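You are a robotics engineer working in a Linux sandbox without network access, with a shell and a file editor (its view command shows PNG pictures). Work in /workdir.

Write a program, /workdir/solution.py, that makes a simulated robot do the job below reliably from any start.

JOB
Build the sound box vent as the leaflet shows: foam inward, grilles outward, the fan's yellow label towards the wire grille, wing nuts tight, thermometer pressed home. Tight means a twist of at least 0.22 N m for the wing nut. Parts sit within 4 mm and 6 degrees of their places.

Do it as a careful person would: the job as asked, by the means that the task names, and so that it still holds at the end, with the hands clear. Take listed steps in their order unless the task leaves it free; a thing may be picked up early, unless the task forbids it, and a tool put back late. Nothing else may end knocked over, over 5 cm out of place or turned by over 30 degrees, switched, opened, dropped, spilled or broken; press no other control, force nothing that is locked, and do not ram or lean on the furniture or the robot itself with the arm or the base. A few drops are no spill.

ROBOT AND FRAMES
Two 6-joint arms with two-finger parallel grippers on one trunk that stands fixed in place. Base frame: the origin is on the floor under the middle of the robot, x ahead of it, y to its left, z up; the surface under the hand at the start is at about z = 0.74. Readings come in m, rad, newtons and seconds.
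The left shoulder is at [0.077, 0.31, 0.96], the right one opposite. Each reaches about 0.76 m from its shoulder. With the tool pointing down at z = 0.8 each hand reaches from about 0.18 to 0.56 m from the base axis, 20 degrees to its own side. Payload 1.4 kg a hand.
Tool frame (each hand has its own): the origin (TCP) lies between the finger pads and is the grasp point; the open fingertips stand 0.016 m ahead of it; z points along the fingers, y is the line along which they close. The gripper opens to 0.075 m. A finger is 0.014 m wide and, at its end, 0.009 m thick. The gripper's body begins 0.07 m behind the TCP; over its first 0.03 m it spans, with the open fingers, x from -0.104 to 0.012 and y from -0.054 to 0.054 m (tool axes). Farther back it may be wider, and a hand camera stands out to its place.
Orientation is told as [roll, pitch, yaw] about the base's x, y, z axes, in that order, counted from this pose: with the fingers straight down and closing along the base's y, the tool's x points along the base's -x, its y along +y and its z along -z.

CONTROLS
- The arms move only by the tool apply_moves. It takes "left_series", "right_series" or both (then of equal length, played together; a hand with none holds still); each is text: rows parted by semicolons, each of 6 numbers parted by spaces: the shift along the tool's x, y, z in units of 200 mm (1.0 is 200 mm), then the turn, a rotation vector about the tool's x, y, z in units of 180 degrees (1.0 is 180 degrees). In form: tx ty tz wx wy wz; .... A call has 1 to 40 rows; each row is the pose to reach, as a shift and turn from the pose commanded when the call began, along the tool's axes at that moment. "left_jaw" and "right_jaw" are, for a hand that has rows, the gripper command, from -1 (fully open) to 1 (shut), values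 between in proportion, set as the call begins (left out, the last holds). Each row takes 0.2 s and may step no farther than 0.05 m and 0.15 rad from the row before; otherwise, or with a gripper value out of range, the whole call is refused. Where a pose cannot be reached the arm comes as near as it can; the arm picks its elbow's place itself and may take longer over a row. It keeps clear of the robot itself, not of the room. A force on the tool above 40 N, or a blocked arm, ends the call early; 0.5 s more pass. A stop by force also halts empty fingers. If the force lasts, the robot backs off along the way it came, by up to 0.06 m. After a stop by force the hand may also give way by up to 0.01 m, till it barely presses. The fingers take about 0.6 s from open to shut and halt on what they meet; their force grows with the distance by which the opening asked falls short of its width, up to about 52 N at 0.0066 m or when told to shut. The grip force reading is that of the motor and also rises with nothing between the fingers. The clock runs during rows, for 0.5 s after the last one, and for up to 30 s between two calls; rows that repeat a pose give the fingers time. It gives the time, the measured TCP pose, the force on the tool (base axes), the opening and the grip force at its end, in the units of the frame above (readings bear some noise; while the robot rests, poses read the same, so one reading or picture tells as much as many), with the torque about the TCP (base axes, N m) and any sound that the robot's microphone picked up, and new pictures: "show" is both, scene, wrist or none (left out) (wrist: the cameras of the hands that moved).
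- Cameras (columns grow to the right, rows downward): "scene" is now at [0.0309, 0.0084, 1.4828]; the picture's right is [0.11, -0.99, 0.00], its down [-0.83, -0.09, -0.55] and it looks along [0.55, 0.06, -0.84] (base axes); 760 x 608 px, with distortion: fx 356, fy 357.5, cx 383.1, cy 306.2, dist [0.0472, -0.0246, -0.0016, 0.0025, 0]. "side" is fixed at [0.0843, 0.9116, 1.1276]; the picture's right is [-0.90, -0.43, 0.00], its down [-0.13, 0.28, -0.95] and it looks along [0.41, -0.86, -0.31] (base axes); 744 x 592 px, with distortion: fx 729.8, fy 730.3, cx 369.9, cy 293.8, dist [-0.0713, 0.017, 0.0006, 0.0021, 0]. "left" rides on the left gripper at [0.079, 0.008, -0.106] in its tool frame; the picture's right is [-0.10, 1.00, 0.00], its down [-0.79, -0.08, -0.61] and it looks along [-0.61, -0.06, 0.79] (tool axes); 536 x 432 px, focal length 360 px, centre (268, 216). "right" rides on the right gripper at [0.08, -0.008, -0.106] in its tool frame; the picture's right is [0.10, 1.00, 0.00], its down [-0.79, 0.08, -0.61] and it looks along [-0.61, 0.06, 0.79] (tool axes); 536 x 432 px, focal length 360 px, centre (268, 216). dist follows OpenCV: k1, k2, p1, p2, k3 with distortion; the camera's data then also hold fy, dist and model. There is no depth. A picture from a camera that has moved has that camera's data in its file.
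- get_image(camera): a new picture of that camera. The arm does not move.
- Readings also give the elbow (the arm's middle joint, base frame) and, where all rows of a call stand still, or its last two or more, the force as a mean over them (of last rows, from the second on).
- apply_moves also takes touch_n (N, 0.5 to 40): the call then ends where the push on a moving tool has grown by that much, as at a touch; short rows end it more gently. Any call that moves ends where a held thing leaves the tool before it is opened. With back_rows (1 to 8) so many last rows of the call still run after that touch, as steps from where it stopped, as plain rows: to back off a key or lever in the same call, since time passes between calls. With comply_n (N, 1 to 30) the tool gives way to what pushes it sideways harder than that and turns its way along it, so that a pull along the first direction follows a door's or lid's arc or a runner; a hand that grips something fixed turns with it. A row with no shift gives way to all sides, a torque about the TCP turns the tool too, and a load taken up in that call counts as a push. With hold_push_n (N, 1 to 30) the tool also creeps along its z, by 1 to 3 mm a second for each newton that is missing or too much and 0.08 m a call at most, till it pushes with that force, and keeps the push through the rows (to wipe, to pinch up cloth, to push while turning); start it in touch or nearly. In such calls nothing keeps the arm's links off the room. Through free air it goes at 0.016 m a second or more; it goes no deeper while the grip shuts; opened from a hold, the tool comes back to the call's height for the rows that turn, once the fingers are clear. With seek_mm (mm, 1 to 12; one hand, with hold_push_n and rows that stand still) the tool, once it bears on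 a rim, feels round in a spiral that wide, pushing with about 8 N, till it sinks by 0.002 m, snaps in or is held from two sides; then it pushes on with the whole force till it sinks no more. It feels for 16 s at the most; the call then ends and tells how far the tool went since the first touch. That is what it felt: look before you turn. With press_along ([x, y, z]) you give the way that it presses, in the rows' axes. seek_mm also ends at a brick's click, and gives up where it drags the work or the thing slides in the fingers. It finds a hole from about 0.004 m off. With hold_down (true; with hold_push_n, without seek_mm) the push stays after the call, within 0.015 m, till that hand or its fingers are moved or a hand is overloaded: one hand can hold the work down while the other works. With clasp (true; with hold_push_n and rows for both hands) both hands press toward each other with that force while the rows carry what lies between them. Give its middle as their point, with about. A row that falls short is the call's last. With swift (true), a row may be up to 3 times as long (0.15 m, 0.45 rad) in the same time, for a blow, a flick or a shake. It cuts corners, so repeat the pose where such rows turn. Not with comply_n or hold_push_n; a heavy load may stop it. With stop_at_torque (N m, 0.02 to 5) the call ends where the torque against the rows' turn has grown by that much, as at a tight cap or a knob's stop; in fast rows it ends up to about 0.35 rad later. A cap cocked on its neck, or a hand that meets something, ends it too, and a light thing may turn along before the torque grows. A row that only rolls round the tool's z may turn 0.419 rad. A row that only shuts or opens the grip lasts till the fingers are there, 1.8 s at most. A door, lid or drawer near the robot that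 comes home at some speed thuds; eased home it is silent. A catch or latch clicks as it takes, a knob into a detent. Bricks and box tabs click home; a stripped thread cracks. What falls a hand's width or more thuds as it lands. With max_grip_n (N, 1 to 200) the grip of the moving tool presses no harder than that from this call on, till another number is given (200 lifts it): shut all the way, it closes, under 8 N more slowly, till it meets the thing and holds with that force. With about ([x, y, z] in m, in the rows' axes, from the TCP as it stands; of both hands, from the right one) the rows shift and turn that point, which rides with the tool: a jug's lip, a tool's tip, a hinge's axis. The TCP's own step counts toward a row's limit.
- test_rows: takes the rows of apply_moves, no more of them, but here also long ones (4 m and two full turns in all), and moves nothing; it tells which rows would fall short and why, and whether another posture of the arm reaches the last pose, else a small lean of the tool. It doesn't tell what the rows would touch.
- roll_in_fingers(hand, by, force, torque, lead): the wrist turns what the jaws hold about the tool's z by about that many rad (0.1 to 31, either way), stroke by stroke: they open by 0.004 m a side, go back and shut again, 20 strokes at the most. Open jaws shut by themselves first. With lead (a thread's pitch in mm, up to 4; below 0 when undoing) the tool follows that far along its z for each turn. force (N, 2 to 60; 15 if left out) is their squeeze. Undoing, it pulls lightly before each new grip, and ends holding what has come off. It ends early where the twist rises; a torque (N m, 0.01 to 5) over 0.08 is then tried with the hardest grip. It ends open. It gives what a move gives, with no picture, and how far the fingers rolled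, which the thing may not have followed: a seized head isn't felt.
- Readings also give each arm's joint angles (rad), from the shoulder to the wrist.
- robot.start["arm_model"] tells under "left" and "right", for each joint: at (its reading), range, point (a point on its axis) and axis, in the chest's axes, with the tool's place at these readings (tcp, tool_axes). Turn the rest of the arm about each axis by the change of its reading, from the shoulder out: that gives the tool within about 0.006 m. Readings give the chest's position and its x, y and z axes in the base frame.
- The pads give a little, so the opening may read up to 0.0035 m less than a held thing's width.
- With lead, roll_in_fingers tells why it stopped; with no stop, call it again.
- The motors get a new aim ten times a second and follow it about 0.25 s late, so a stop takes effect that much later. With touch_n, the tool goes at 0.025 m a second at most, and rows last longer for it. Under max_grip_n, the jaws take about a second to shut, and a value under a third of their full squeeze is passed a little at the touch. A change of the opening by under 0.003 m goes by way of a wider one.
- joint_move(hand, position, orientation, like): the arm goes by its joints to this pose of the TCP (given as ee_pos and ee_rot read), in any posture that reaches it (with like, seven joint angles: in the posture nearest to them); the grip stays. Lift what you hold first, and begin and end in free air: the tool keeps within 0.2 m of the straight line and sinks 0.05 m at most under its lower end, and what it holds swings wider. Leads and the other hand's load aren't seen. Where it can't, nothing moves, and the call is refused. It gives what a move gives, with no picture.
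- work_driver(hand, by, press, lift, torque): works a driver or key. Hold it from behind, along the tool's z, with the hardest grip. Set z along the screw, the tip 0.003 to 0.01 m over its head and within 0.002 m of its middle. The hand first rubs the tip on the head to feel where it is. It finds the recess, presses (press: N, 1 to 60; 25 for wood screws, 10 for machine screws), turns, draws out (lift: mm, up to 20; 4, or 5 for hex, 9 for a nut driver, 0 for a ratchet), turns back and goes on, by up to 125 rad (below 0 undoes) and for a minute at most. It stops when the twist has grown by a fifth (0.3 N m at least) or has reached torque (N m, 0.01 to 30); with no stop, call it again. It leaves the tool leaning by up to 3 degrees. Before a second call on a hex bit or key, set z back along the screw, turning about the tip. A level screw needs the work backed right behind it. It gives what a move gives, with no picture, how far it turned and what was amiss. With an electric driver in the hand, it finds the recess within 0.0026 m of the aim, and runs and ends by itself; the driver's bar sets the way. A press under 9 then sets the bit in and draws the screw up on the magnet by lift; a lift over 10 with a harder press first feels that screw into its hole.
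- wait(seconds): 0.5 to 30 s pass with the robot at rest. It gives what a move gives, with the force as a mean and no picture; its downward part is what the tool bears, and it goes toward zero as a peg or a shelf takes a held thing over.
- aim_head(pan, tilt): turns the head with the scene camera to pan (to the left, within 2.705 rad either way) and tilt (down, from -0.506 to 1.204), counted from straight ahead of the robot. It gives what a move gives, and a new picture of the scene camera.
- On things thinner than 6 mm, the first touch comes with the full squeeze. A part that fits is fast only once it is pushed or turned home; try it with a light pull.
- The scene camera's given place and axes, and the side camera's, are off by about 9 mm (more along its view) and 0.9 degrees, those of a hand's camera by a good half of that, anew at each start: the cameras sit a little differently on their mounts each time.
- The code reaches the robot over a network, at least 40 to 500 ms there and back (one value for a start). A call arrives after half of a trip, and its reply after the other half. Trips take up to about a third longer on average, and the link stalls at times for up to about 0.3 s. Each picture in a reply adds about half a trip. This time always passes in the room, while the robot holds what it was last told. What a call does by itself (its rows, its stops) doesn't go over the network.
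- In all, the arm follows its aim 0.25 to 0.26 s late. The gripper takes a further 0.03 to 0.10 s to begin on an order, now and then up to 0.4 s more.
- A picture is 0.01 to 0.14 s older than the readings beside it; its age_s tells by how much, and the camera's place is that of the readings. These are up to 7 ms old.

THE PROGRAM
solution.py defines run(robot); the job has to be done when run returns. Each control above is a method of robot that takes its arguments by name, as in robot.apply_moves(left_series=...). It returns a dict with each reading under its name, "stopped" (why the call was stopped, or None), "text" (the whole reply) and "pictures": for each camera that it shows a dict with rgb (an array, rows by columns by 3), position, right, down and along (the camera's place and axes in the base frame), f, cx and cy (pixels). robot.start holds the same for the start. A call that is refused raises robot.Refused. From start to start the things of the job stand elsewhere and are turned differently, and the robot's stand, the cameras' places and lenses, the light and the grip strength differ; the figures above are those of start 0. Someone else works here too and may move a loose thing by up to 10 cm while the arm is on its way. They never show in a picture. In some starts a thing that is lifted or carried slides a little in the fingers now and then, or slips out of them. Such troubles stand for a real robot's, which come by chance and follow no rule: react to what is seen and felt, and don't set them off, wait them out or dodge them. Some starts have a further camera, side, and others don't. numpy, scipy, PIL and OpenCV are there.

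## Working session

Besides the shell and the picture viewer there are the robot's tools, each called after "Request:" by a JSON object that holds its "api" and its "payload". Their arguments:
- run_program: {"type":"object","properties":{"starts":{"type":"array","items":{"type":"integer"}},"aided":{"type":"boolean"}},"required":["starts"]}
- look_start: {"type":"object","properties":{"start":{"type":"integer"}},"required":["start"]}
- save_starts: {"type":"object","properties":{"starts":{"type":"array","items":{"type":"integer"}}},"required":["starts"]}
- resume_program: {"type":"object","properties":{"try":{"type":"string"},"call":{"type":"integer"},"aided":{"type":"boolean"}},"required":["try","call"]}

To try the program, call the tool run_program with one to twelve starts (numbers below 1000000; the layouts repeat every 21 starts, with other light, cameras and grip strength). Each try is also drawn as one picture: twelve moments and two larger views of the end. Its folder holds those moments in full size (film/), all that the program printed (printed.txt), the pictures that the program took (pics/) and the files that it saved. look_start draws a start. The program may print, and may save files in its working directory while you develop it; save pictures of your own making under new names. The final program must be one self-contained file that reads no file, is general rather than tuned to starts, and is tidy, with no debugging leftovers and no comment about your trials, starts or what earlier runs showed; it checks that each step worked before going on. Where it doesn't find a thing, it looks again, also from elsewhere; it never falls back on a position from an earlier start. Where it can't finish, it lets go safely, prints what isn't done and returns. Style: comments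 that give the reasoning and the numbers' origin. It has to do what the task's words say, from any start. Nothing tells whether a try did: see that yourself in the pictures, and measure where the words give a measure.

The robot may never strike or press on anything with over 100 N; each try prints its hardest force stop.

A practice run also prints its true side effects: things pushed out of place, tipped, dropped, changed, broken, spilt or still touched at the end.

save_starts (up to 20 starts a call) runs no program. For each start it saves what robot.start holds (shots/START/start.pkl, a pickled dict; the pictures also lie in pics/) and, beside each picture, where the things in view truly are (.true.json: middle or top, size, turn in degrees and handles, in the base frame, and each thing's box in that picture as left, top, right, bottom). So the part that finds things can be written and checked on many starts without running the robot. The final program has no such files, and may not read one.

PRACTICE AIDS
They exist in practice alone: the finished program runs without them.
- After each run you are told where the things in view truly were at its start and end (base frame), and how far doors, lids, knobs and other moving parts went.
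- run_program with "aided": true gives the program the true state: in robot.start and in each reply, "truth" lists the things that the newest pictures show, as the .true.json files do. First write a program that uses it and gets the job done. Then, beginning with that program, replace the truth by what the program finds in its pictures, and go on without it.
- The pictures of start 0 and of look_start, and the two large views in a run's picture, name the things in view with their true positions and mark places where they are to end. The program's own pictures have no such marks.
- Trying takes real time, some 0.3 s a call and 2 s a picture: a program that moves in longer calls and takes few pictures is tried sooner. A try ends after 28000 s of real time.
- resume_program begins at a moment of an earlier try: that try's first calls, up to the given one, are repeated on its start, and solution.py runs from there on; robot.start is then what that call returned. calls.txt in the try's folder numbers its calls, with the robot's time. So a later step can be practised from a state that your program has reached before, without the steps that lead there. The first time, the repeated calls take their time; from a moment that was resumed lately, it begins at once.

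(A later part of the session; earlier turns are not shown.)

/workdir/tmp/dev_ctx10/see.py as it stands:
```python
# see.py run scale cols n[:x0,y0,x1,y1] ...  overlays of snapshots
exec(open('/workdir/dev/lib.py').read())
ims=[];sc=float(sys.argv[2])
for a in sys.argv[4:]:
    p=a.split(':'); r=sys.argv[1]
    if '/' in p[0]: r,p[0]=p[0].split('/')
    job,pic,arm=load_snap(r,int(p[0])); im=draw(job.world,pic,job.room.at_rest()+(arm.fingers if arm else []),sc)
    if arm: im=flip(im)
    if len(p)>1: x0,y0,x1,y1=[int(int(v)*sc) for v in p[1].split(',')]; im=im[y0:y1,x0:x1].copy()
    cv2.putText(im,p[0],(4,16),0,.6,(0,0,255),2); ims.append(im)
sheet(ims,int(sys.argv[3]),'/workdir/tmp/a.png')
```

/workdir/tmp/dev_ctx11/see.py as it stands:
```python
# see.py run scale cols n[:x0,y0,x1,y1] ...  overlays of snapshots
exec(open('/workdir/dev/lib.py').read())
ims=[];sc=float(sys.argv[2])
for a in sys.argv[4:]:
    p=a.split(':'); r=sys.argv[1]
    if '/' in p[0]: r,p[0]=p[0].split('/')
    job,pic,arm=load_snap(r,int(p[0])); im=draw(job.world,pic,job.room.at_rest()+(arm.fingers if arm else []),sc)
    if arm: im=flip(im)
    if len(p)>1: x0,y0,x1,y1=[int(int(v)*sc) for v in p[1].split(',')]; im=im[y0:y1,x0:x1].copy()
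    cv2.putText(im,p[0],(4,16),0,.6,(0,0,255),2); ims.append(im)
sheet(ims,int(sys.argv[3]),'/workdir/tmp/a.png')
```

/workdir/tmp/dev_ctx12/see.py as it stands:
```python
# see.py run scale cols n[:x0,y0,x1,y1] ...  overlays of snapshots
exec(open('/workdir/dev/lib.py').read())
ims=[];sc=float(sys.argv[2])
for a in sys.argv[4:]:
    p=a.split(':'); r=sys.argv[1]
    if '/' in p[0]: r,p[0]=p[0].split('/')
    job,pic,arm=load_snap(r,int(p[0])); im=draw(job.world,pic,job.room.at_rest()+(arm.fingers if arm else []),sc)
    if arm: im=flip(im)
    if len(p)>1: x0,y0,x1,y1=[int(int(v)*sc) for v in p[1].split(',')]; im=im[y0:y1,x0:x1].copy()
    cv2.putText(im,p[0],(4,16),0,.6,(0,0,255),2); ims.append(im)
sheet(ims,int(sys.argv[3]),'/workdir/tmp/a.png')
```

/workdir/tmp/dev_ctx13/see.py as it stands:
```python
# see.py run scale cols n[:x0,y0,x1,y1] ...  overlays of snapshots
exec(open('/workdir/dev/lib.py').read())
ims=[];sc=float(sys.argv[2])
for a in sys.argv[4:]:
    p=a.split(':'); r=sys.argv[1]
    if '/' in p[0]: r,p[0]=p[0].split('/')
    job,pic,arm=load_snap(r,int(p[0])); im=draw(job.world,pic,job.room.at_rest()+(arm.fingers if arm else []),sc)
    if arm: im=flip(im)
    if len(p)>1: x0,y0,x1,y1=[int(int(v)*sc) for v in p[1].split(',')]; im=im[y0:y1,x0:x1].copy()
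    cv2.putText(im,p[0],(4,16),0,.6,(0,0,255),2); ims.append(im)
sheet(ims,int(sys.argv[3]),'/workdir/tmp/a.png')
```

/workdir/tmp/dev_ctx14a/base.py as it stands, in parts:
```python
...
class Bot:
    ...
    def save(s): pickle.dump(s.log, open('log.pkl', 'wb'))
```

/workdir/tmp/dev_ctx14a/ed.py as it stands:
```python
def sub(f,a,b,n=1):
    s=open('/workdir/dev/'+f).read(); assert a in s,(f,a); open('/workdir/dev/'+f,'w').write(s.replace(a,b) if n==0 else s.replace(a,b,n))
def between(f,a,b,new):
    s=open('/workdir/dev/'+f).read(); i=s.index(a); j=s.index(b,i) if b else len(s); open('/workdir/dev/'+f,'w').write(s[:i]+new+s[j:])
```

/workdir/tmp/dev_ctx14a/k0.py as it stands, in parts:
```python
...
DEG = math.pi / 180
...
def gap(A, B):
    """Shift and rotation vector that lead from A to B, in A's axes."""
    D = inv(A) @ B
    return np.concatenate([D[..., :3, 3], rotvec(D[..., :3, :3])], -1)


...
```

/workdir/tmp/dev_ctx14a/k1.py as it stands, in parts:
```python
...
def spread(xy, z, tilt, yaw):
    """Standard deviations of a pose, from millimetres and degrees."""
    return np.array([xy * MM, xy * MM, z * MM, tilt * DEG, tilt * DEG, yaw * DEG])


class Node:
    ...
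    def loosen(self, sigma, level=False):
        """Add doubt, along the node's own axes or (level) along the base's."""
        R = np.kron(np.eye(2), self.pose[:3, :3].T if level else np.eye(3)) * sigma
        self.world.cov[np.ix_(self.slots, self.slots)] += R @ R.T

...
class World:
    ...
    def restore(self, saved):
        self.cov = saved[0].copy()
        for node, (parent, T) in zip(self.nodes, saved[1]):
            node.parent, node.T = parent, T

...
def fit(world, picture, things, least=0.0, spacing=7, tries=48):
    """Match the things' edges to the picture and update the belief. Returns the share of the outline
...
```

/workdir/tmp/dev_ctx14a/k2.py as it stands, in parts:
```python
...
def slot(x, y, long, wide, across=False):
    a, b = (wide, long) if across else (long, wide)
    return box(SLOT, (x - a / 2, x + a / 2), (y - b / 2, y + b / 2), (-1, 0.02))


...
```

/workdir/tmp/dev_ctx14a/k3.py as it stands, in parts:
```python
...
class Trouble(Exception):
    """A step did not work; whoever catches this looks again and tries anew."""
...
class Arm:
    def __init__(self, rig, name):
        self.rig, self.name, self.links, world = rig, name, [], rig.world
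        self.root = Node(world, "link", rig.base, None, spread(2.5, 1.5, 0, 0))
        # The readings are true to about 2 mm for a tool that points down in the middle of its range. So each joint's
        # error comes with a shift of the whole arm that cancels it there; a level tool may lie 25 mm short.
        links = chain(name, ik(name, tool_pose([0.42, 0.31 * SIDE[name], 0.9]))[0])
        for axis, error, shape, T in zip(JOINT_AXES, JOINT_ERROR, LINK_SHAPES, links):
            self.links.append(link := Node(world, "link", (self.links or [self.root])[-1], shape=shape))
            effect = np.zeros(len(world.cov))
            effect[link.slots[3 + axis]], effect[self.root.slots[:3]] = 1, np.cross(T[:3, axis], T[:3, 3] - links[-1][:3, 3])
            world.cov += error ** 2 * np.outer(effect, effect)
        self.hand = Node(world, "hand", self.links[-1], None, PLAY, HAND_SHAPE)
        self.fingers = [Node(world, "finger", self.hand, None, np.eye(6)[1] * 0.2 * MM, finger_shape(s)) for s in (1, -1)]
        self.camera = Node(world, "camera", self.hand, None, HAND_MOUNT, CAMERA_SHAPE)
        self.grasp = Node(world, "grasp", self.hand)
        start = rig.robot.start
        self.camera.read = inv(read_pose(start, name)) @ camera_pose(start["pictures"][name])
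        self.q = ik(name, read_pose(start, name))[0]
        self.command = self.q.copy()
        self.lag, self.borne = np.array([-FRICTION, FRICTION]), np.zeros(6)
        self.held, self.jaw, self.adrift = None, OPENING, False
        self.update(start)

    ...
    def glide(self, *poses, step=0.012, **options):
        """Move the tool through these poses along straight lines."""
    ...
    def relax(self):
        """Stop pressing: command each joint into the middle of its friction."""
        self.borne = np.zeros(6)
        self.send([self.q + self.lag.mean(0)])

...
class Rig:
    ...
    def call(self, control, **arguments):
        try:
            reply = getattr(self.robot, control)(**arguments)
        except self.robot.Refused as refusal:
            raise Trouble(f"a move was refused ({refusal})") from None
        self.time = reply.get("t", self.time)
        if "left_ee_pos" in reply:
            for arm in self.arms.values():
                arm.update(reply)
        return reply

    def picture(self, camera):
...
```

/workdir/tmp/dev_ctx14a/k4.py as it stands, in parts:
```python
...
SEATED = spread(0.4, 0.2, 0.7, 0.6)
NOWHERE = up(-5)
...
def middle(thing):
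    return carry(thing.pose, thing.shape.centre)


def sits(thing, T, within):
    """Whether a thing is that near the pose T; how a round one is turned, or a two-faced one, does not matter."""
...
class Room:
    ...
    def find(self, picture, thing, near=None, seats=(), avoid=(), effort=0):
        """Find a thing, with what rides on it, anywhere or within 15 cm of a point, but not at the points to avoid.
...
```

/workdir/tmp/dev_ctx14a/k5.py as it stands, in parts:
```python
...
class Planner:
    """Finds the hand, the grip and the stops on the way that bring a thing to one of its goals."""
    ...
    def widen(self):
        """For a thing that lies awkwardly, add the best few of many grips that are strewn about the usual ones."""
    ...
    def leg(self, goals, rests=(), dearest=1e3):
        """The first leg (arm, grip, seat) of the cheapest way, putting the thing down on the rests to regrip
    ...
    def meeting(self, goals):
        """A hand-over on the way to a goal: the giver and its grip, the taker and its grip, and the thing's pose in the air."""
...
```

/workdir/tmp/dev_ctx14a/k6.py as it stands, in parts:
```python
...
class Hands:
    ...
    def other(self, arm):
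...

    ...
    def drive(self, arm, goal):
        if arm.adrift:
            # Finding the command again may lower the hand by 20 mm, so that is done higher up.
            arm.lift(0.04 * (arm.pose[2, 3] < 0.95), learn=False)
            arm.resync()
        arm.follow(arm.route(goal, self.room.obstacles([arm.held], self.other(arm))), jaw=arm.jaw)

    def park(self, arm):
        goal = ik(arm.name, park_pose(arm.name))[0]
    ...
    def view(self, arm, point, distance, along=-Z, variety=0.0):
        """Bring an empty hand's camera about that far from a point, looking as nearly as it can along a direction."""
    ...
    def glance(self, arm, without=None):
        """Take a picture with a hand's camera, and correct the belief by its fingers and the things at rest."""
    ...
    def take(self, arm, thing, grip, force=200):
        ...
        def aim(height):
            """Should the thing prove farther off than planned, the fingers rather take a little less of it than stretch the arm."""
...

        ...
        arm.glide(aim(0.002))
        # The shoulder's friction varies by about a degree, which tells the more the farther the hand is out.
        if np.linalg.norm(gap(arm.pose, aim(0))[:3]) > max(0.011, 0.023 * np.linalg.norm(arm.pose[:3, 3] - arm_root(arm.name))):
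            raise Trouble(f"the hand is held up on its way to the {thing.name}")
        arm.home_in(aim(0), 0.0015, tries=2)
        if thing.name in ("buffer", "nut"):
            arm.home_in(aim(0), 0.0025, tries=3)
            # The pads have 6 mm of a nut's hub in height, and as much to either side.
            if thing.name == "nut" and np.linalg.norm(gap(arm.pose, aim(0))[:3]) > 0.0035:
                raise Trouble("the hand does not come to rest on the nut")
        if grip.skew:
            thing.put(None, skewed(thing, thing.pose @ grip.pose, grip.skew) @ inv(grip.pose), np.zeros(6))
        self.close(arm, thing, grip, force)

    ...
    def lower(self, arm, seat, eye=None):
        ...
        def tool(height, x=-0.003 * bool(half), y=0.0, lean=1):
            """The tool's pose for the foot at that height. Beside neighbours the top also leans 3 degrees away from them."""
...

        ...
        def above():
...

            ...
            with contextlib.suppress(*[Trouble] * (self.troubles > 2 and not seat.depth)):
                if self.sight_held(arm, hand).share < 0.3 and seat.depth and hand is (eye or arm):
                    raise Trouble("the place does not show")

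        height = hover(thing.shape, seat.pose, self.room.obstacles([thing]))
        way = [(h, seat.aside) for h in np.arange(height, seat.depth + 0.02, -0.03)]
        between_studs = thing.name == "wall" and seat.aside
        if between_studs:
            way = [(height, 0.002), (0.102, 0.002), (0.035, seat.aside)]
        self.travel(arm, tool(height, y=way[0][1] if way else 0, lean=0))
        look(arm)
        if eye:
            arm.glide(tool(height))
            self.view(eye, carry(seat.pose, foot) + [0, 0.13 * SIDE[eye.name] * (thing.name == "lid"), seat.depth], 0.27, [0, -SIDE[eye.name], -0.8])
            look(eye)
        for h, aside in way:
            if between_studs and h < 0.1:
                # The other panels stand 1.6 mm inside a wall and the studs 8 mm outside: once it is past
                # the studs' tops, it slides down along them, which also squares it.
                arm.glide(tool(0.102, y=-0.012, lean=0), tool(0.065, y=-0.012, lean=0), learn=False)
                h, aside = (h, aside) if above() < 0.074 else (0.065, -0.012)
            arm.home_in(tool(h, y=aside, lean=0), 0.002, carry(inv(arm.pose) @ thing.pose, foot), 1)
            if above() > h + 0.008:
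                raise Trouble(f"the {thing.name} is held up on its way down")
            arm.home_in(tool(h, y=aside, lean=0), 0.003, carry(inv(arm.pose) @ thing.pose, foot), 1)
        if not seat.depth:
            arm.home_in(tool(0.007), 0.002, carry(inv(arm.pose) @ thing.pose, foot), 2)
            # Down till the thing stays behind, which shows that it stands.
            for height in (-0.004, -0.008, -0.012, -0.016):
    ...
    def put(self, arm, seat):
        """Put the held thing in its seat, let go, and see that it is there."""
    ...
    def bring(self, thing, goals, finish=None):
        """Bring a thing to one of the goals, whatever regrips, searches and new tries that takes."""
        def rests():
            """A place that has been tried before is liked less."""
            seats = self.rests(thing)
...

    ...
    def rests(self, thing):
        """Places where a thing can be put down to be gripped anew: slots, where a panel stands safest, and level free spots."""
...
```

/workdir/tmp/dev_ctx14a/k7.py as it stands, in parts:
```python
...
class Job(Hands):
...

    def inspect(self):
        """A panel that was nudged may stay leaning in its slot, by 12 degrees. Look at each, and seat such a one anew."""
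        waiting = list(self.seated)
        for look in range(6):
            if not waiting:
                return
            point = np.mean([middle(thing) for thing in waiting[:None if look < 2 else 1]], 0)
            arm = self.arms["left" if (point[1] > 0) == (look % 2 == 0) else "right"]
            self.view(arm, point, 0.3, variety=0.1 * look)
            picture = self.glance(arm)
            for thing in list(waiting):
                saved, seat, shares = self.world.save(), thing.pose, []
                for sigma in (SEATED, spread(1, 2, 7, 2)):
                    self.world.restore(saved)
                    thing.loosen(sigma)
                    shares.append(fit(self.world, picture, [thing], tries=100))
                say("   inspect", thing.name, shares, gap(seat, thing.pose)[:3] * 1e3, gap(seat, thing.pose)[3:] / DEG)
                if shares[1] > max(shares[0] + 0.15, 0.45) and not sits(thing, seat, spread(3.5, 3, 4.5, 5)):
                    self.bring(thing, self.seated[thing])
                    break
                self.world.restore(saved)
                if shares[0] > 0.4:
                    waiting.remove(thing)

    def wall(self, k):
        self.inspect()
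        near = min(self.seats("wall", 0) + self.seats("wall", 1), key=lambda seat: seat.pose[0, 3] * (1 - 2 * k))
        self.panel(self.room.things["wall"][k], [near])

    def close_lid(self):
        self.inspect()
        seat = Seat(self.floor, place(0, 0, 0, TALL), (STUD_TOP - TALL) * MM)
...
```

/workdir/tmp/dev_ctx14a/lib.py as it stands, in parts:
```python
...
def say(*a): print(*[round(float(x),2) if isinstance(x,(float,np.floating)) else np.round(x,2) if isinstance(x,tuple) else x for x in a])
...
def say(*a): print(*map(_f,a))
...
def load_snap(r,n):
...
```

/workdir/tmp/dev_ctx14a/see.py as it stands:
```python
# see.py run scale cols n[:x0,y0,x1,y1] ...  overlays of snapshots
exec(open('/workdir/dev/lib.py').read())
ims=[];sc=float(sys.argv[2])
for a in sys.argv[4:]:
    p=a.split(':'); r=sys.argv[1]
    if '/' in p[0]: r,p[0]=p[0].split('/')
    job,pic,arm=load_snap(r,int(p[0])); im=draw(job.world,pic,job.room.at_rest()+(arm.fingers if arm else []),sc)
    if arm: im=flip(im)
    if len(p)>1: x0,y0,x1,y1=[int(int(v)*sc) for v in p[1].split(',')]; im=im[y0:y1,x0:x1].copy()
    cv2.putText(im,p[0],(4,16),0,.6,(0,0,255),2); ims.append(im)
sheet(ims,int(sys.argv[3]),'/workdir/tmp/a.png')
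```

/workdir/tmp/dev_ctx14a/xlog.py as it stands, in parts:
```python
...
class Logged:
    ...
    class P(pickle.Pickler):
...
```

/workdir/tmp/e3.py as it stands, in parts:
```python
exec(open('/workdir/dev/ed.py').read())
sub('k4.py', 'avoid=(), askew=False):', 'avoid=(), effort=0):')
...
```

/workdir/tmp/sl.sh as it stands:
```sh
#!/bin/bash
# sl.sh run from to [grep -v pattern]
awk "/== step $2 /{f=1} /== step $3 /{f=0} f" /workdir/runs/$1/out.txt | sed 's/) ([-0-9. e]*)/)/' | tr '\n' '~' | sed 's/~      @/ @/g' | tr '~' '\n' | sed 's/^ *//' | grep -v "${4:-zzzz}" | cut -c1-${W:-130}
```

```bash
cd /workdir; export OMP_NUM_THREADS=1; python dev/see.py 035_start252 1.1 3 324 353 362 373 382 398; W=150 tmp/sl.sh 035_start252 13 14 | head -24; python - <<'EOF'
import pickle,numpy as np
np.set_printoptions(suppress=True,precision=3,linewidth=200)
L=pickle.load(open(f'/workdir/runs/035_start252/log.pkl','rb'))
for h,a,b in (('left',352,386),('right',463,493)):
    for n,name,k,o in L:
        if a<=n<=b and h+'_series' in k:
            print(n,len(k.get(h+'_series','').split(';')),np.array(o[h+'_ee_pos']),np.array(o[h+'_ee_rot']),o[h+'_grip_width'],np.array(o[h+'_wrist_force']),o.get('heard',''))
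EOF
```

```text
== step 13 buffer 1 of 4 call 461 cpu 208.65 t 1183.00
plan buffer ((right [0.0 -0.1 18.1] [0.0 0.1 -1.0] floor281,-157,-93)) 4.86 4 0
glance right 0.51 0.56 [1.0 -1.0 -0.7] [0.1 -0.4 0.1] @464
confirm buffer 1 0.95 2238.40 0.93 [-0.1 0.2 -0.1] [-0.0 -0.0 -0.1]
width 0 0.022 grip off [-1.8 -0.1 -8.1] [0.2 -0.7 0.1]
TROUBLE the fingers did not get the buffer 472
glance right 0.51 0.58 [-1.9 3.1 -0.3] [-0.1 -0.4 0.3] @476
find buffer False 3.39 (0.92 2952.38 1724.14) 114 [438.4 -258.1 781.0] [-0.0 0.0 1.0] 0.41
plan buffer ((right [0.0 -4.2 17.5] [0.0 0.1 -1.0] floor295,117,-93)) 5.59 4 0
glance right 0.45 0.66 [0.2 3.2 -0.5] [-0.4 0.1 -0.2] @478
confirm buffer 1 0.95 2392.68 0.94 [-0.2 -0.5 -0.1] [-0.0 -0.0 0.3]
!! 481 stopped stopped in row 3 (right hand): the force on the tool passed its limit at 40 N (the readings are from after the stop); the commanded pos
TROUBLE stopped in row 3 (right hand): the force on the tool passed its limit at 40 N (the readings are from after the stop); the commanded pose is no
find rack False 3.39 (0.76 33770.04 14225.29) 241 [447.6 287.2 749.5] [-0.0 0.0 1.0] 0.84
find tray False 3.21 (0.76 23605.39 10553.93) 13057 [519.5 -335.8 758.5] [0.0 -0.0 1.0] 3.92
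find floor False 2.77 (0.67 76731.65 38707.66) 13393 [360.1 -22.8 806.3] [-0.0 -0.0 1.0] -93.70
glance right 0.56 0.64 [-2.1 0.5 -1.0] [-0.4 -0.7 0.2] @488
find buffer False 3.47 (0.96 2493.54 1490.21) 116 [438.3 -258.0 781.3] [-0.0 0.0 1.0] -4.93
plan buffer ((right [0.8 -2.2 18.8] [-0.1 0.3 -1.0] floor296,117,-93)) 4.86 4 0
glance right 0.41 0.54 [2.0 -2.4 -1.3] [0.8 0.2 0.1] @490
confirm buffer 1 0.95 2329.13 0.95 [-0.2 0.3 -0.1] [0.0 -0.0 0.1]
!! 492 stopped stopped in row 2 (right hand): the force on the tool passed its limit at 40 N (the readings are from after the stop); the commanded pos
TROUBLE stopped in row 2 (right hand): the force on the tool passed its limit at 40 N (the readings are from after the stop); the commanded pose is no
glance right 0.52 0.72 [0.3 2.8 -0.5] [-0.5 -0.6 -0.1] @497
352 26 [ 0.415 -0.011  0.948] [ 0.014 -0.227 -1.658] 0.016 [ 4.7 -3.9 -1.1] 
354 2 [ 0.416 -0.011  0.949] [ 0.024 -0.241 -1.65 ] 0.016 [ 4.2 -4.5 -0.7] 
355 2 [ 0.417 -0.011  0.95 ] [ 0.03  -0.242 -1.647] 0.016 [ 3.7 -4.1 -0.2] 
356 3 [ 0.414 -0.013  0.934] [ 0.037 -0.256 -1.66 ] 0.016 [ 3.4 -3.2  1.6] 
357 2 [ 0.417 -0.012  0.932] [ 0.046 -0.258 -1.654] 0.016 [-3.7  3.  -1.1] 
358 8 [ 0.431 -0.017  0.928] [ 0.08  -0.303 -1.667] 0.016 [ 2.  -1.2  8.9] 
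359 4 [ 0.434 -0.029  0.916] [ 0.085 -0.332 -1.695] 0.0164 [-3.4  0.6  5.8] 
360 5 [ 0.44  -0.023  0.951] [ 0.105 -0.29  -1.69 ] 0.0159 [-3.3  3.8 -3.3] 
361 8 [ 0.414 -0.001  0.948] [ 0.011 -0.22  -1.646] 0.0159 [ 3.6 -3.3 -1.5] 
363 2 [ 0.42  -0.005  0.946] [ 0.023 -0.213 -1.637] 0.0159 [-3.5  3.2 -3.3] 
364 2 [ 0.417 -0.003  0.952] [ 0.028 -0.218 -1.632] 0.0159 [ 2.8 -1.6 -1.6] 
365 3 [ 0.417 -0.003  0.933] [ 0.032 -0.218 -1.636] 0.0159 [ 4.1 -2.9  0.7] 
366 2 [ 0.418 -0.004  0.933] [ 0.037 -0.225 -1.634] 0.0159 [ 5.3 -2.9  1.3] 
367 8 [ 0.432 -0.011  0.91 ] [ 0.059 -0.258 -1.651] 0.0159 [ 3.  -1.   3.6] 
368 3 [ 0.432 -0.011  0.907] [ 0.058 -0.258 -1.649] 0.0159 [1.1 0.9 7.8] 
369 5 [ 0.432 -0.007  0.939] [ 0.047 -0.234 -1.643] 0.016 [-5.6  3.6 -3.4] 
370 33 [0.251 0.481 1.023] [ 0.015 -0.119  0.494] 0.016 [ 2.3  1.6 -0.5] 
372 31 [ 0.414 -0.014  0.956] [ 0.039 -0.231 -1.642] 0.016 [ 4.8 -4.3 -1. ] 
374 2 [ 0.419 -0.013  0.953] [ 0.044 -0.204 -1.641] 0.016 [-4.5  4.1 -3.7] 
375 2 [ 0.418 -0.011  0.96 ] [ 0.043 -0.206 -1.642] 0.016 [ 4.3 -3.2  0.2] 
376 3 [ 0.418 -0.013  0.934] [ 0.042 -0.206 -1.639] 0.016 [ 4.2 -3.9 -0.5] 
377 2 [ 0.419 -0.014  0.935] [ 0.06  -0.215 -1.646] 0.016 [ 3.3 -3.7 -0.1] 
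378 8 [ 0.432 -0.017  0.911] [ 0.066 -0.235 -1.654] 0.016 [ 3.5 -3.6  1.9] 
379 3 [ 0.432 -0.018  0.908] [ 0.063 -0.239 -1.653] 0.016 [-4.6  4.7  4.5] 
380 2 [ 0.432 -0.018  0.908] [ 0.063 -0.239 -1.651] 0.016 [-1.  -0.4  7.5] 
381 7 [ 0.43  -0.014  0.864] [ 0.026 -0.277 -1.655] 0.016 [-4.3  2.7  8. ] 
383 3 [ 0.43  -0.014  0.864] [ 0.023 -0.25  -1.649] 0.016 [-3.9  5.2  5.8] 
384 2 [ 0.43  -0.015  0.864] [ 0.028 -0.243 -1.649] 0.0162 [-0.8  1.4  8.4] 
385 3 [ 0.429 -0.015  0.863] [ 0.035 -0.239 -1.649] 0.0162 [-0.4  1.7 11.9] 
386 2 [ 0.429 -0.016  0.863] [ 0.033 -0.241 -1.649] 0.0162 [ 0.5  1.  10.2] 
463 14 [ 0.444 -0.243  0.813] [-0.047 -0.136  1.647] 0.046 [-0.4 -0.2  0.2] 
465 2 [ 0.446 -0.241  0.812] [-0.063 -0.134  1.66 ] 0.0469 [ 2.9 -0.6 -1.1] 
466 2 [ 0.446 -0.241  0.809] [-0.067 -0.135  1.658] 0.0469 [-1.1 -1.9  7.3] 
467 2 [ 0.446 -0.241  0.809] [-0.067 -0.135  1.658] 0.0469 [ 1.2 -2.8 11.8] 
468 2 [ 0.446 -0.24   0.808] [-0.067 -0.141  1.656] 0.0469 [ 1.2 -2.4 14.7] 
469 2 [ 0.446 -0.24   0.807] [-0.066 -0.147  1.658] 0.0469 [ 0.4 -2.9 14.6] 
470 2 [ 0.446 -0.24   0.807] [-0.066 -0.147  1.658] 0.0469 [-1.4 -4.2 14.6] 
471 2 [ 0.446 -0.24   0.807] [-0.066 -0.147  1.658] 0.0469 [-0.5 -4.  15.2] 
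472 2 [ 0.444 -0.239  0.806] [-0.063 -0.155  1.654] 0.0 [-2.1 -3.1 15.7] 
473 2 [ 0.46  -0.238  0.809] [-0.124 -0.16   1.653] 0.0338 [-0.2 -2.7 13.2] 
474 6 [ 0.459 -0.237  0.847] [-0.124 -0.129  1.663] 0.034 [ 1.4 -0.9 -1.1] 
475 27 [ 0.45  -0.241  0.838] [ 0.006  0.061 -0.53 ] 0.0749 [-0.6  0.   1. ] 
477 13 [ 0.431 -0.246  0.803] [ 0.031  0.134 -1.548] 0.047 [-0.3 -0.9  0.7] 
479 2 [ 0.444 -0.251  0.808] [ 0.077  0.115 -1.536] 0.047 [-0.5  0.7 -0.3] 
480 2 [ 0.44  -0.249  0.81 ] [ 0.061  0.127 -1.536] 0.047 [ 0.6 -0.1 -2. ] 
481 3 [ 0.436 -0.249  0.797] [ 0.049  0.127 -1.538] 0.0469 [-1.3 -0.1  2.7] 
482 5 [ 0.434 -0.249  0.834] [ 0.04   0.129 -1.539] 0.0471 [-0.2  0.7 -1.7] 
483 5 [ 0.434 -0.249  0.871] [ 0.042  0.129 -1.538] 0.0471 [ 0.   0.  -2.3] 
485 18 [ 0.248 -0.481  1.02 ] [-0.007 -0.099 -0.506] 0.0471 [ 0.8 -0.7 -0.8] 
487 20 [ 0.465 -0.255  0.848] [ 0.051  0.279 -0.841] 0.0748 [-4.1  0.9 -0.7] 
489 37 [ 0.44  -0.244  0.805] [-0.04  -0.251  1.868] 0.0471 [ 0.5 -0.8  1.1] 
491 2 [ 0.444 -0.242  0.811] [-0.051 -0.26   1.868] 0.0471 [ 0.5 -0.3 -1.6] 
492 2 [ 0.441 -0.243  0.798] [-0.044 -0.26   1.864] 0.0471 [-1.4 -0.2  3.2] 
493 5 [ 0.441 -0.243  0.836] [-0.045 -0.259  1.866] 0.0472 [ 0.  -0.6 -0.9] 
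```

View /workdir/tmp/a.png

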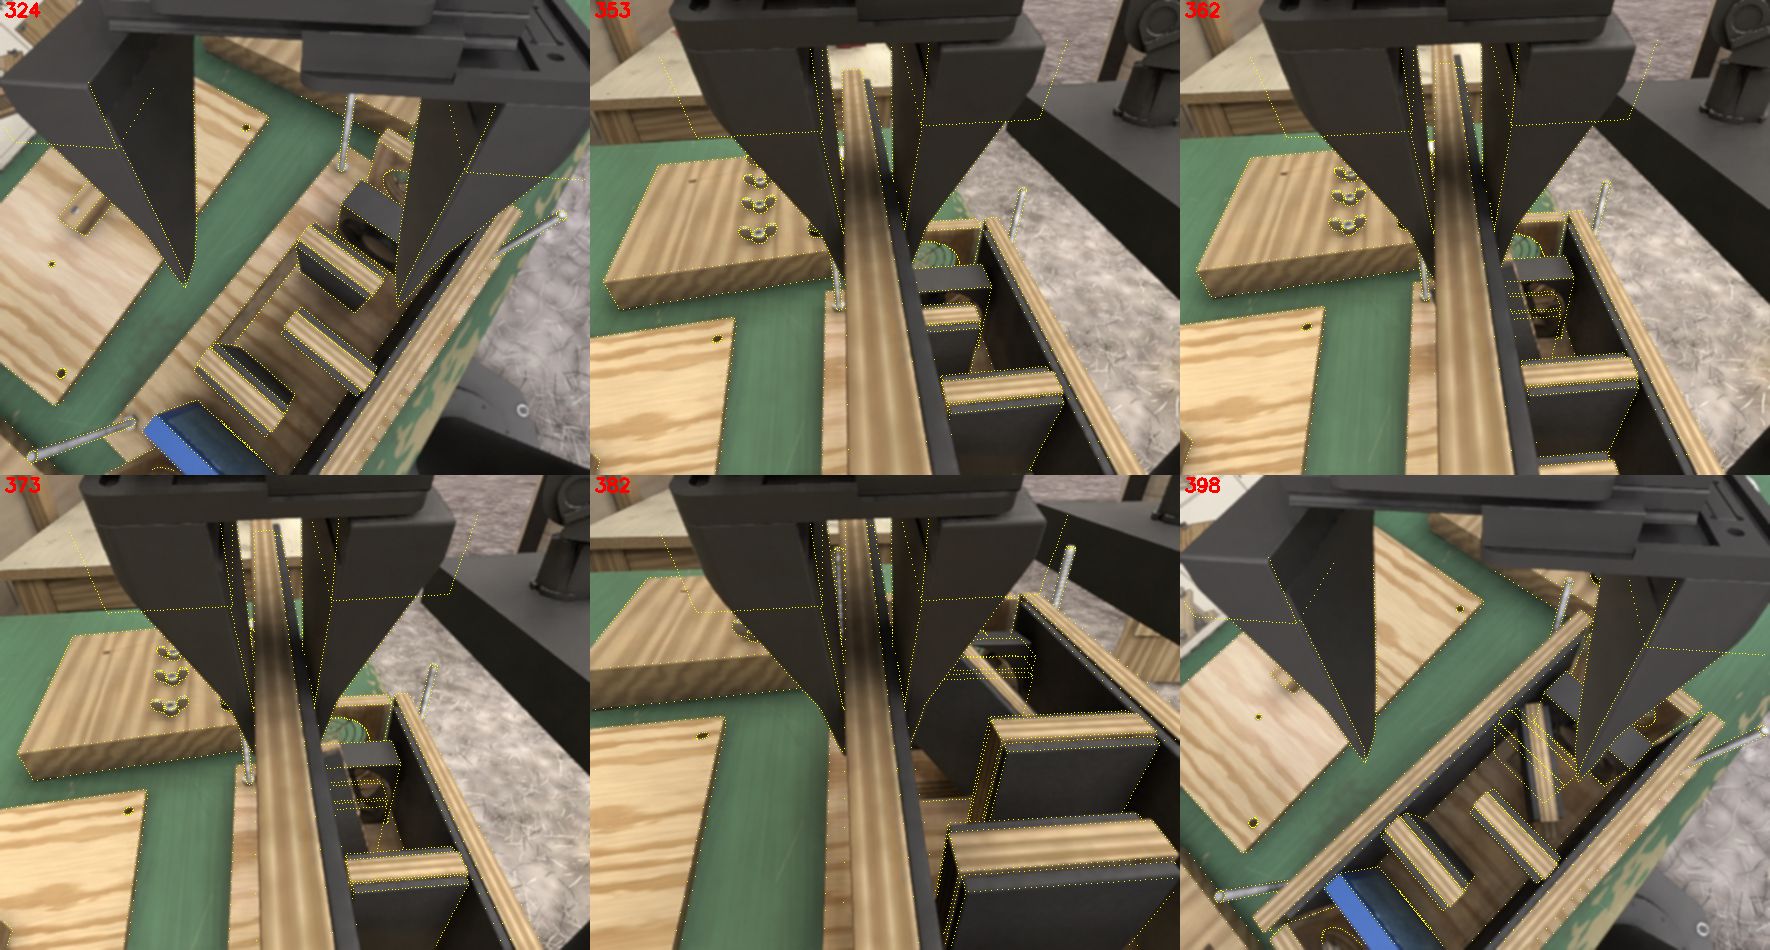

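```bash
cd /workdir; export OMP_NUM_THREADS=1 OPENBLAS_NUM_THREADS=1; cat > tmp/e4.py <<'EOF'
exec(open('/workdir/dev/ed.py').read())
# the wall's way down
sub('k6.py', "way = [(height, 0.002), (0.102, 0.002), (0.035, seat.aside)]", "way = [(height, 0.001), (0.105, 0.001), (0.035, seat.aside)]")
between('k6.py', "                arm.glide(tool(0.102, y=-0.012, lean=0), tool(0.065", "                h, aside = (h, aside)", '''                arm.glide(tool(0.105, y=-0.012, lean=0), learn=False)
                # At 95 mm its tab would be on a baffle, which any further push would tip out of its slot.
                arm.glide(tool(0.082, y=-0.012, lean=0), learn=False)
                if above() > 0.092:
                    arm.relax()
                    raise Trouble("the wall is held up on the baffles")
                arm.glide(tool(0.065, y=-0.012, lean=0), learn=False)
''')
# friction learnt in contact is dropped
sub('k6.py', '''self.other(arm))), jaw=arm.jaw)
''', '''self.other(arm))), jaw=arm.jaw)
        arm.free_lag = arm.lag.copy()
''')
sub('k3.py', '''        self.held, self.jaw, self.adrift = None''', '''        self.free_lag = self.lag.copy()
        self.held, self.jaw, self.adrift = None''')
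sub('k6.py', '''        for arm in self.arms.values():
            if arm.held and arm.width <''', '''        for arm in self.arms.values():
            # What was taken for friction since the last long move may have been an obstacle.
            arm.lag = arm.free_lag.copy()
            if arm.held and arm.width <''')
sub('k6.py', '''            if thing.name == "nut" and np.linalg.norm(gap(arm.pose, aim(0))[:3]) > 0.0035:
                raise Trouble("the hand does not come to rest on the nut")''', '''            if np.linalg.norm(gap(arm.pose, aim(0))[:3]) > (0.0035 if thing.name == "nut" else 0.006):
                raise Trouble(f"the hand does not come to rest on the {thing.name}")''')
# a panel that has gone
between('k7.py', "    def inspect(self):", "    def wall(self, k):", '''    def inspect(self):
        """A panel that was nudged may stay leaning in its slot, by 12 degrees, or be tipped out. Look at each, and seat such a one anew."""
        waiting = dict.fromkeys(self.seated, 0.0)
        for look in range(6):
            if not waiting:
                return
            point = np.mean([middle(thing) for thing in list(waiting)[:None if look < 2 else 1]], 0)
            arm = self.arms["left" if (point[1] > 0) == (look % 2 == 0) else "right"]
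            self.view(arm, point, 0.3, variety=0.1 * look)
            picture = self.glance(arm)
            for thing in list(waiting):
                saved, seat, shares = self.world.save(), thing.pose, []
                for sigma in (SEATED, spread(1, 2, 7, 2)):
                    self.world.restore(saved)
                    thing.loosen(sigma)
                    shares.append(fit(self.world, picture, [thing], tries=100))
                say("   inspect", thing.name, shares, gap(seat, thing.pose)[:3] * 1e3, gap(seat, thing.pose)[3:] / DEG)
                if shares[1] > max(shares[0] + 0.15, 0.45) and not sits(thing, seat, spread(3.5, 3, 4.5, 5)):
                    self.bring(thing, self.seated[thing])
                    break
                self.world.restore(saved)
                waiting[thing] = max(waiting[thing], shares[0])
                if shares[0] > 0.4:
                    del waiting[thing]
        # Even the black fan shows a fifth of its edges in some view; an empty slot passes for a tenth at most.
        for thing, share in waiting.items():
            if share < 0.18:
                thing.sure = False
                self.bring(thing, self.seated[thing])

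''')
# a thing that is plainly out of the hands' power is not tried seven times
EOF
python tmp/e4.py; cat > tmp/t2.py <<'EOF'
exec(open('/workdir/dev/lib.py').read())
import time
for n in (398,401,404,407,410,413):
    job,pic,arm=load_snap('035_start252',n)
    t=list(job.seated)[0]; seats=job.seated[t]; p=middle(t); t.put(None,NOWHERE,np.zeros(6))
    print(n,end=' '); m=job.room.find(pic,t,p,seats,effort=0)
    if n==398:
        t0=time.time(); P=Planner(job.room,t); leg=P.leg(seats,dearest=7) or P.widen().leg(seats,job.rests(t)); print(leg and 'leg', time.time()-t0)
        if not leg: print(P.meeting(seats) and 'meeting')
EOF
python tmp/t2.py
```

```text
398    find baffle False 1.82 (0.71 1908.81 3875.55) (1.76 1.75 -0.19 0.97 1.76 1.82) 3908 [361.3 -69.9 787.9] [0.7 -0.7 0.0] -137.62
None 13.289035558700562
  meeting right [0.0 1.0 0.0 -0.9 0.0 -0.4] [0.0 1.0 0.0 0.3 0.0 -1.0] [442.1 -100.9 1069.4] 0.66 [9.9 -13.9 125.5 1.8 37.5 -69.9] [-64.7 6.7 126.8 -44.2 36.8 -68.3]
meeting
401    find baffle False 2.03 (0.73 2725.70 4878.06) (2.03 0.79 1.54 0.67 1.88 1.96) 4052 [361.3 -70.1 787.5] [0.7 -0.7 0.0] 40.60
404    find baffle False 2.20 (0.73 5799.92 5521.39) (2.20 2.00 1.52 0.23 2.06 2.15) 4052 [361.4 -70.3 787.6] [0.7 -0.7 0.0] -83.64
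407    find baffle False 1.93 (0.64 2771.71 4295.35) (1.87 1.41 0.66 -0.82 1.63 1.93) 4700 [361.1 -70.2 787.7] [0.7 -0.7 0.0] 52.24
410    find baffle False 2.17 (0.76 3510.32 3728.74) (2.07 1.16 2.12 0.46 2.04 2.17) 4052 [361.4 -70.1 787.4] [0.7 -0.7 0.0] 107.01
413    find baffle False 1.42 (0.82 9314.53 8588.42) (2.33 0.12 2.02 2.42 2.28 2.40) 2972 [369.1 -77.7 787.3] [-0.7 0.7 -0.0] -107.13
```

```bash
cd /workdir; W=170 tmp/sl.sh 035_start271 6 7 "^aim\|^confirm\|^glance" | head -70; W=170 tmp/sl.sh 035_start252 27 28 "^aim\|^confirm" | head -44
```

```text
== step 6 fan call 116 cpu 84.56 t 272.60
find fan False 3.08 (0.81 21725.66 13302.33) 7921 [588.6 -224.6 817.0] [0.0 -0.0 1.0] -174.55
plan fan ((right [28.9 0.0 55.8] [-0.4 -0.0 -0.9] floor388,132,-179) (left [0.0 0.0 55.8] [-0.3 -0.0 -1.0] table545,225,-120) (left [-28.9 0.0 55.8] [0.0 0.0 -1.0] floor3
width 0.0242 0.02492 grip off [-0.8 0.1 -0.8] [0.0 -0.2 -0.0]
down 9.63 [-1.4 0.3 11.9] [0.2 3.2 0.4] [0.8 1.7 7.6]
down 9.85 [-7.9 -7.8 12.7] [-1.6 4.2 -0.7] [1.5 3.3 7.2]
down 9.65 [10.6 -7.1 10.5] [-1.4 1.2 -0.4] [-2.8 -3.6 5.0]
down 10.18 [3.6 -9.1 10.3] [-1.6 0.1 0.7] [-4.6 -5.5 3.0]
down 5.73 [-2.3 -0.6 8.1] [0.1 3.4 0.0] [0.6 0.2 1.2]
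down 8.94 [0.5 -5.2 10.6] [-1.3 2.5 -0.6] [-1.8 -5.0 1.9]
down 8.83 [-1.7 -6.1 9.4] [-1.2 0.8 0.3] [-3.5 -6.1 2.8]
down 6.17 [-3.7 -0.9 8.8] [-0.1 3.8 0.0] [-0.4 0.6 2.8]
down -1.33 [0.3 -0.2 0.2] [-0.3 2.2 -0.6] [-1.7 -5.6 0.6]
down -1.20 [-1.5 0.5 -0.9] [-0.1 0.5 -0.1] [-2.4 -4.8 0.5]
lies [-0.8 -0.7 -0.6] [-0.1 0.1 0.0]
plan fan ((left [0.0 0.0 55.8] [-0.3 -0.0 -1.0] table420,600,-60) (left [0.0 0.0 55.8] [0.3 0.0 -1.0] floor386,132,2)) 8.47 3 0
width 0.0239 0.02492 grip off [0.0 1.3 0.0] [-0.2 0.3 -0.1]
lifted 22.25 [-0.2 -1.1 -1.2]
loosened after 0 0
down 0.09465 [0.9 0.2 0.1] [-0.2 -0.1 -0.2] [1.2 -0.5 4.1]
loosened after 0 0
lies [1.6 0.9 0.0] [-0.0 0.2 -0.3]
plan fan ((left [0.0 0.0 55.8] [0.3 0.0 -1.0] floor386,132,2)) 3.53 2 0
width 0.0244 0.02492 grip off [0.9 0.1 1.1] [0.0 0.0 0.0]
down 25.77 [9.0 -2.5 26.4] [-0.5 0.8 0.2] [-0.1 2.2 21.8]
down 25.64 [9.9 -2.5 26.0] [-0.2 0.5 0.1] [-1.1 2.1 20.7]
down 25.41 [12.4 0.0 25.2] [-0.7 -0.4 -0.2] [-5.1 0.7 26.7]
down 25.82 [10.7 -1.7 23.8] [-0.1 -2.9 0.2] [-6.1 0.8 26.8]
down 15.87 [2.5 -1.4 17.4] [-0.3 2.2 -0.1] [-2.8 2.5 18.1]
down 15.79 [3.0 -0.5 16.9] [0.5 1.6 0.4] [-3.5 1.0 19.0]
down 15.16 [2.9 -0.8 16.2] [-0.9 1.5 -0.5] [-7.9 2.3 26.1]
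down 15.69 [2.5 -0.8 15.1] [0.1 -0.9 -0.3] [-5.7 2.4 25.4]
down 15.69 [0.1 -1.9 17.4] [-0.6 2.4 -0.1] [-2.7 1.6 17.3]
down 15.67 [1.3 -0.5 17.0] [0.6 1.9 0.7] [-3.5 1.1 17.7]
down 14.49 [0.6 -1.6 15.8] [-1.1 1.9 -0.3] [-8.4 1.2 27.7]
down 15.11 [0.3 -0.8 14.8] [-0.3 -0.5 -0.1] [-6.1 1.9 25.9]
down 12.30 [-2.0 -0.2 14.3] [0.2 2.9 0.3] [-1.1 1.5 19.2]
down 12.05 [-0.4 -0.4 14.0] [0.1 2.8 0.4] [-3.8 1.0 19.5]
down 12.15 [3.4 1.4 12.9] [-0.1 1.1 0.2] [-8.3 0.5 28.7]
down 13.63 [5.2 -1.0 12.8] [-0.1 -1.1 0.3] [-5.2 1.6 24.0]
TROUBLE the fan does not go home 236
plan fan ((left [-3.2 0.5 67.7] [0.4 -0.0 -0.9] floor384,131,2)) 2.89 2 0
down 7.72 [-3.6 -0.7 9.8] [-0.5 3.0 0.1] [2.2 -0.6 3.5]
down 6.12 [-2.2 1.3 8.6] [1.6 3.6 0.6] [1.2 0.3 5.9]
down 3.50 [4.0 -0.5 4.6] [-0.7 1.6 0.1] [-6.5 0.1 22.1]
down 4.96 [12.8 -0.4 3.2] [0.3 -2.5 0.9] [-6.1 1.3 19.0]
lies [0.9 0.3 -0.6] [-0.3 0.0 -0.1]
== step 27 thermometer call 1127 cpu 328.04 t 2702.00
glance right 0.69 0.59 [-1.1 0.3 -1.1] [0.1 -0.1 0.3] @1134
find thermometer False 2.28 (0.56 3452.59 1626.31) 3001 [331.2 -413.7 761.1] [0.1 0.2 1.0] 166.04
glance right 0.69 0.51 [0.8 0.8 0.1] [0.2 0.2 -0.2] @1136
find thermometer False 1.63 (0.30 8585.73 4469.37) 5881 [331.3 -416.5 752.4] [-0.1 0.4 0.9] -159.75
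find thermometer False 2.27 (0.56 673.13 410.15) 59424 [321.5 -394.2 759.6] [0.0 0.0 1.0] 105.76
loosened after 0.47 0.47
glance right 0.60 0.47 [-0.6 -0.2 -1.3] [-0.2 -0.2 0.3] @1140
find thermometer False 1.52 (0.27 5434.25 2908.39) 6601 [328.2 -404.1 754.6] [0.0 -0.3 1.0] 3.91
glance right 0.63 0.74 [0.5 -1.2 0.3] [0.0 0.1 0.1] @1142
find thermometer False 2.65 (0.57 4801.08 2166.52) 6240 [334.3 -410.0 758.6] [-0.1 -0.0 -1.0] -74.05
plan thermometer ((right [4.3 7.5 -22.0] [-0.4 -0.8 0.5] table445,-400,-140) (right [0.0 5.3 14.1] [0.0 -0.5 -0.8] lid355,-93,176)) 12.70 132 0
glance right 0.58 0.51 [0.0 0.5 0.3] [0.1 -0.1 -0.3] @1144
width 0.0033 0.0049 grip off [-1.2 -4.4 -0.9] [0.3 0.2 -0.5]
glance right 0.50 0.80 [-0.2 -1.4 -1.8] [0.1 -0.3 -0.1] @1152
in hand 1.78 (0.45 8386.89 5916.67) [-0.3 0.1 1.9] [4.3 -2.9 -1.4]
TROUBLE out of reach 1152
plan thermometer ((right [3.0 5.4 -25.9] [-0.4 -0.7 0.6] table520,-350,180) (right [0.0 6.4 13.3] [0.0 -0.6 -0.8] lid355,-93,176)) 11.02 102 0
glance right 0.45 0.93 [-1.1 -1.5 -0.3] [0.0 0.0 0.3] @1155
down -0.46 [1.6 -0.1 1.8] [-0.6 0.1 0.6] [-2.3 -0.9 3.4]
glance right 0.50 0.90 [0.5 -1.0 0.7] [0.1 0.1 0.1] @1162
TROUBLE the thermometer is not where it was 1162
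find rack False 3.39 (0.76 33751.93 14215.64) 241 [448.1 287.6 749.2] [-0.0 0.0 1.0] 0.90
find tray False 3.35 (0.76 24637.80 10458.48) 13009 [519.9 -335.6 758.5] [0.0 -0.0 1.0] 4.01
find floor False 2.61 (0.65 70161.49 37215.66) 13537 [361.8 -22.7 806.4] [-0.0 -0.0 1.0] -93.92
glance right 0.57 0.78 [-0.6 -0.7 -1.8] [-0.2 -0.0 0.4] @1167
find thermometer False 1.58 (0.54 2999.71 2216.89) 3841 [539.8 -355.0 798.3] [-0.1 1.0 -0.0] -175.68
plan thermometer ((right [0.0 5.3 14.1] [0.0 -0.5 -0.8] lid355,-93,176)) 6.44 6 0
glance right 0.27 0.92 [1.9 1.6 -1.2] [-0.1 0.5 0.4] @1169
width 0.0377 0.0395 grip off [0.3 -0.8 0.6] [0.1 0.0 -0.2]
glance right 0.44 0.71 [-0.2 0.2 0.2] [-0.5 -0.2 -0.1] @1178
in hand 2.21 (0.43 19908.29 9304.72) [-0.1 1.5 3.4] [6.6 0.2 0.8]
glance left 0.38 0.68 [1.9 -0.5 -0.8] [-0.1 0.6 0.0] @1181
down 22.32 [-1.5 -1.5 22.3] [-0.3 0.3 -0.1] [-1.1 -0.8 5.8]
down 22.39 [-6.5 -2.6 22.4] [-2.1 1.0 0.7] [1.6 -2.2 4.6]
glance left 0.38 0.70 [0.2 -0.1 0.1] [-0.1 0.1 -0.1] @1191
down 21.25 [-0.3 -0.9 21.3] [-0.6 0.1 -0.1] [-0.3 -3.4 4.8]
down 11.98 [0.9 0.2 12.0] [0.1 0.1 0.8] [1.4 0.0 0.2]
down 0.40 [0.9 0.4 0.4] [0.5 0.1 0.6] [-1.0 -1.0 3.9]
glance right 0.51 0.79 [-0.5 -1.2 -0.4] [0.2 -0.2 0.2] @1203
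lies [0.1 0.4 -2.4] [-0.1 -0.1 -0.0]
glance right 0.48 0.59 [-0.2 -0.2 -0.2] [-0.1 0.1 -0.3] @1207
!! 1209 heard snap
pushed [0.0 -0.7 -2.3] [-1.5 0.3 12.5]
```

```bash
cd /workdir; export OMP_NUM_THREADS=1; W=150 tmp/sl.sh 035_start271 6 7 | awk '/floor386,132,2\)\) 3.53/{f=1} f' | grep -v "^down\|^aim" | head -30; ls runs/035_start271/snap_1[89]* runs/035_start271/snap_2[0-4]* | sed 's/.*snap_//; s/.pkl//' | tr '\n' ' '
```

```text
plan fan ((left [0.0 0.0 55.8] [0.3 0.0 -1.0] floor386,132,2)) 3.53 2 0
glance left 0.48 0.54 [3.3 2.8 -1.0] [0.1 0.0 0.3] @178
confirm fan 1 0.83 12644.16 0.98 [-1.1 1.8 -0.0] [-0.0 -0.1 -0.1]
width 0.0244 0.02492 grip off [0.9 0.1 1.1] [0.0 0.0 0.0]
glance left 0.45 0.66 [0.3 0.6 -0.6] [0.0 -0.1 -0.2] @186
confirm fan 1 0.34 21713.19 0.77 [0.2 -0.2 -0.4] [-0.0 -0.2 0.3]
confirm fan 4 0.39 21405.27 0.79 [-0.2 0.0 -2.0] [0.4 0.6 0.4]
glance left 0.45 0.68 [-1.0 0.3 0.1] [-0.2 -0.4 0.1] @200
confirm fan 1 0.33 21364.73 0.82 [-3.6 0.0 -0.2] [0.0 2.8 -0.2]
confirm fan 4 0.49 19913.85 0.85 [-7.1 0.5 -5.6] [0.3 7.4 -0.2]
glance left 0.44 0.67 [-0.2 -0.5 -0.0] [-0.2 -0.2 -0.1] @225
confirm fan 1 0.48 19785.88 0.83 [0.5 0.1 -0.5] [0.1 -0.4 0.2]
confirm fan 4 0.50 18560.99 0.87 [-0.7 0.3 -5.5] [0.4 1.6 0.2]
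TROUBLE the fan does not go home 236
plan fan ((left [-3.2 0.5 67.7] [0.4 -0.0 -0.9] floor384,131,2)) 2.89 2 0
glance left 0.44 0.65 [0.2 0.1 -0.6] [0.0 -0.0 -0.1] @239
confirm fan 1 0.43 18661.91 0.90 [-0.4 0.2 -0.6] [0.1 -1.0 -0.3]
confirm fan 4 0.75 16651.95 0.98 [-10.9 0.9 -7.2] [0.1 8.3 0.7]
glance left 0.50 0.66 [1.9 -0.0 0.5] [-0.1 0.1 0.1] @249
confirm fan 1 0.84 12377.70 0.97 [0.9 0.3 -0.6] [-0.3 0.0 -0.1]
lies [0.9 0.3 -0.6] [-0.3 0.0 -0.1]
186 200 225 239 249 
```

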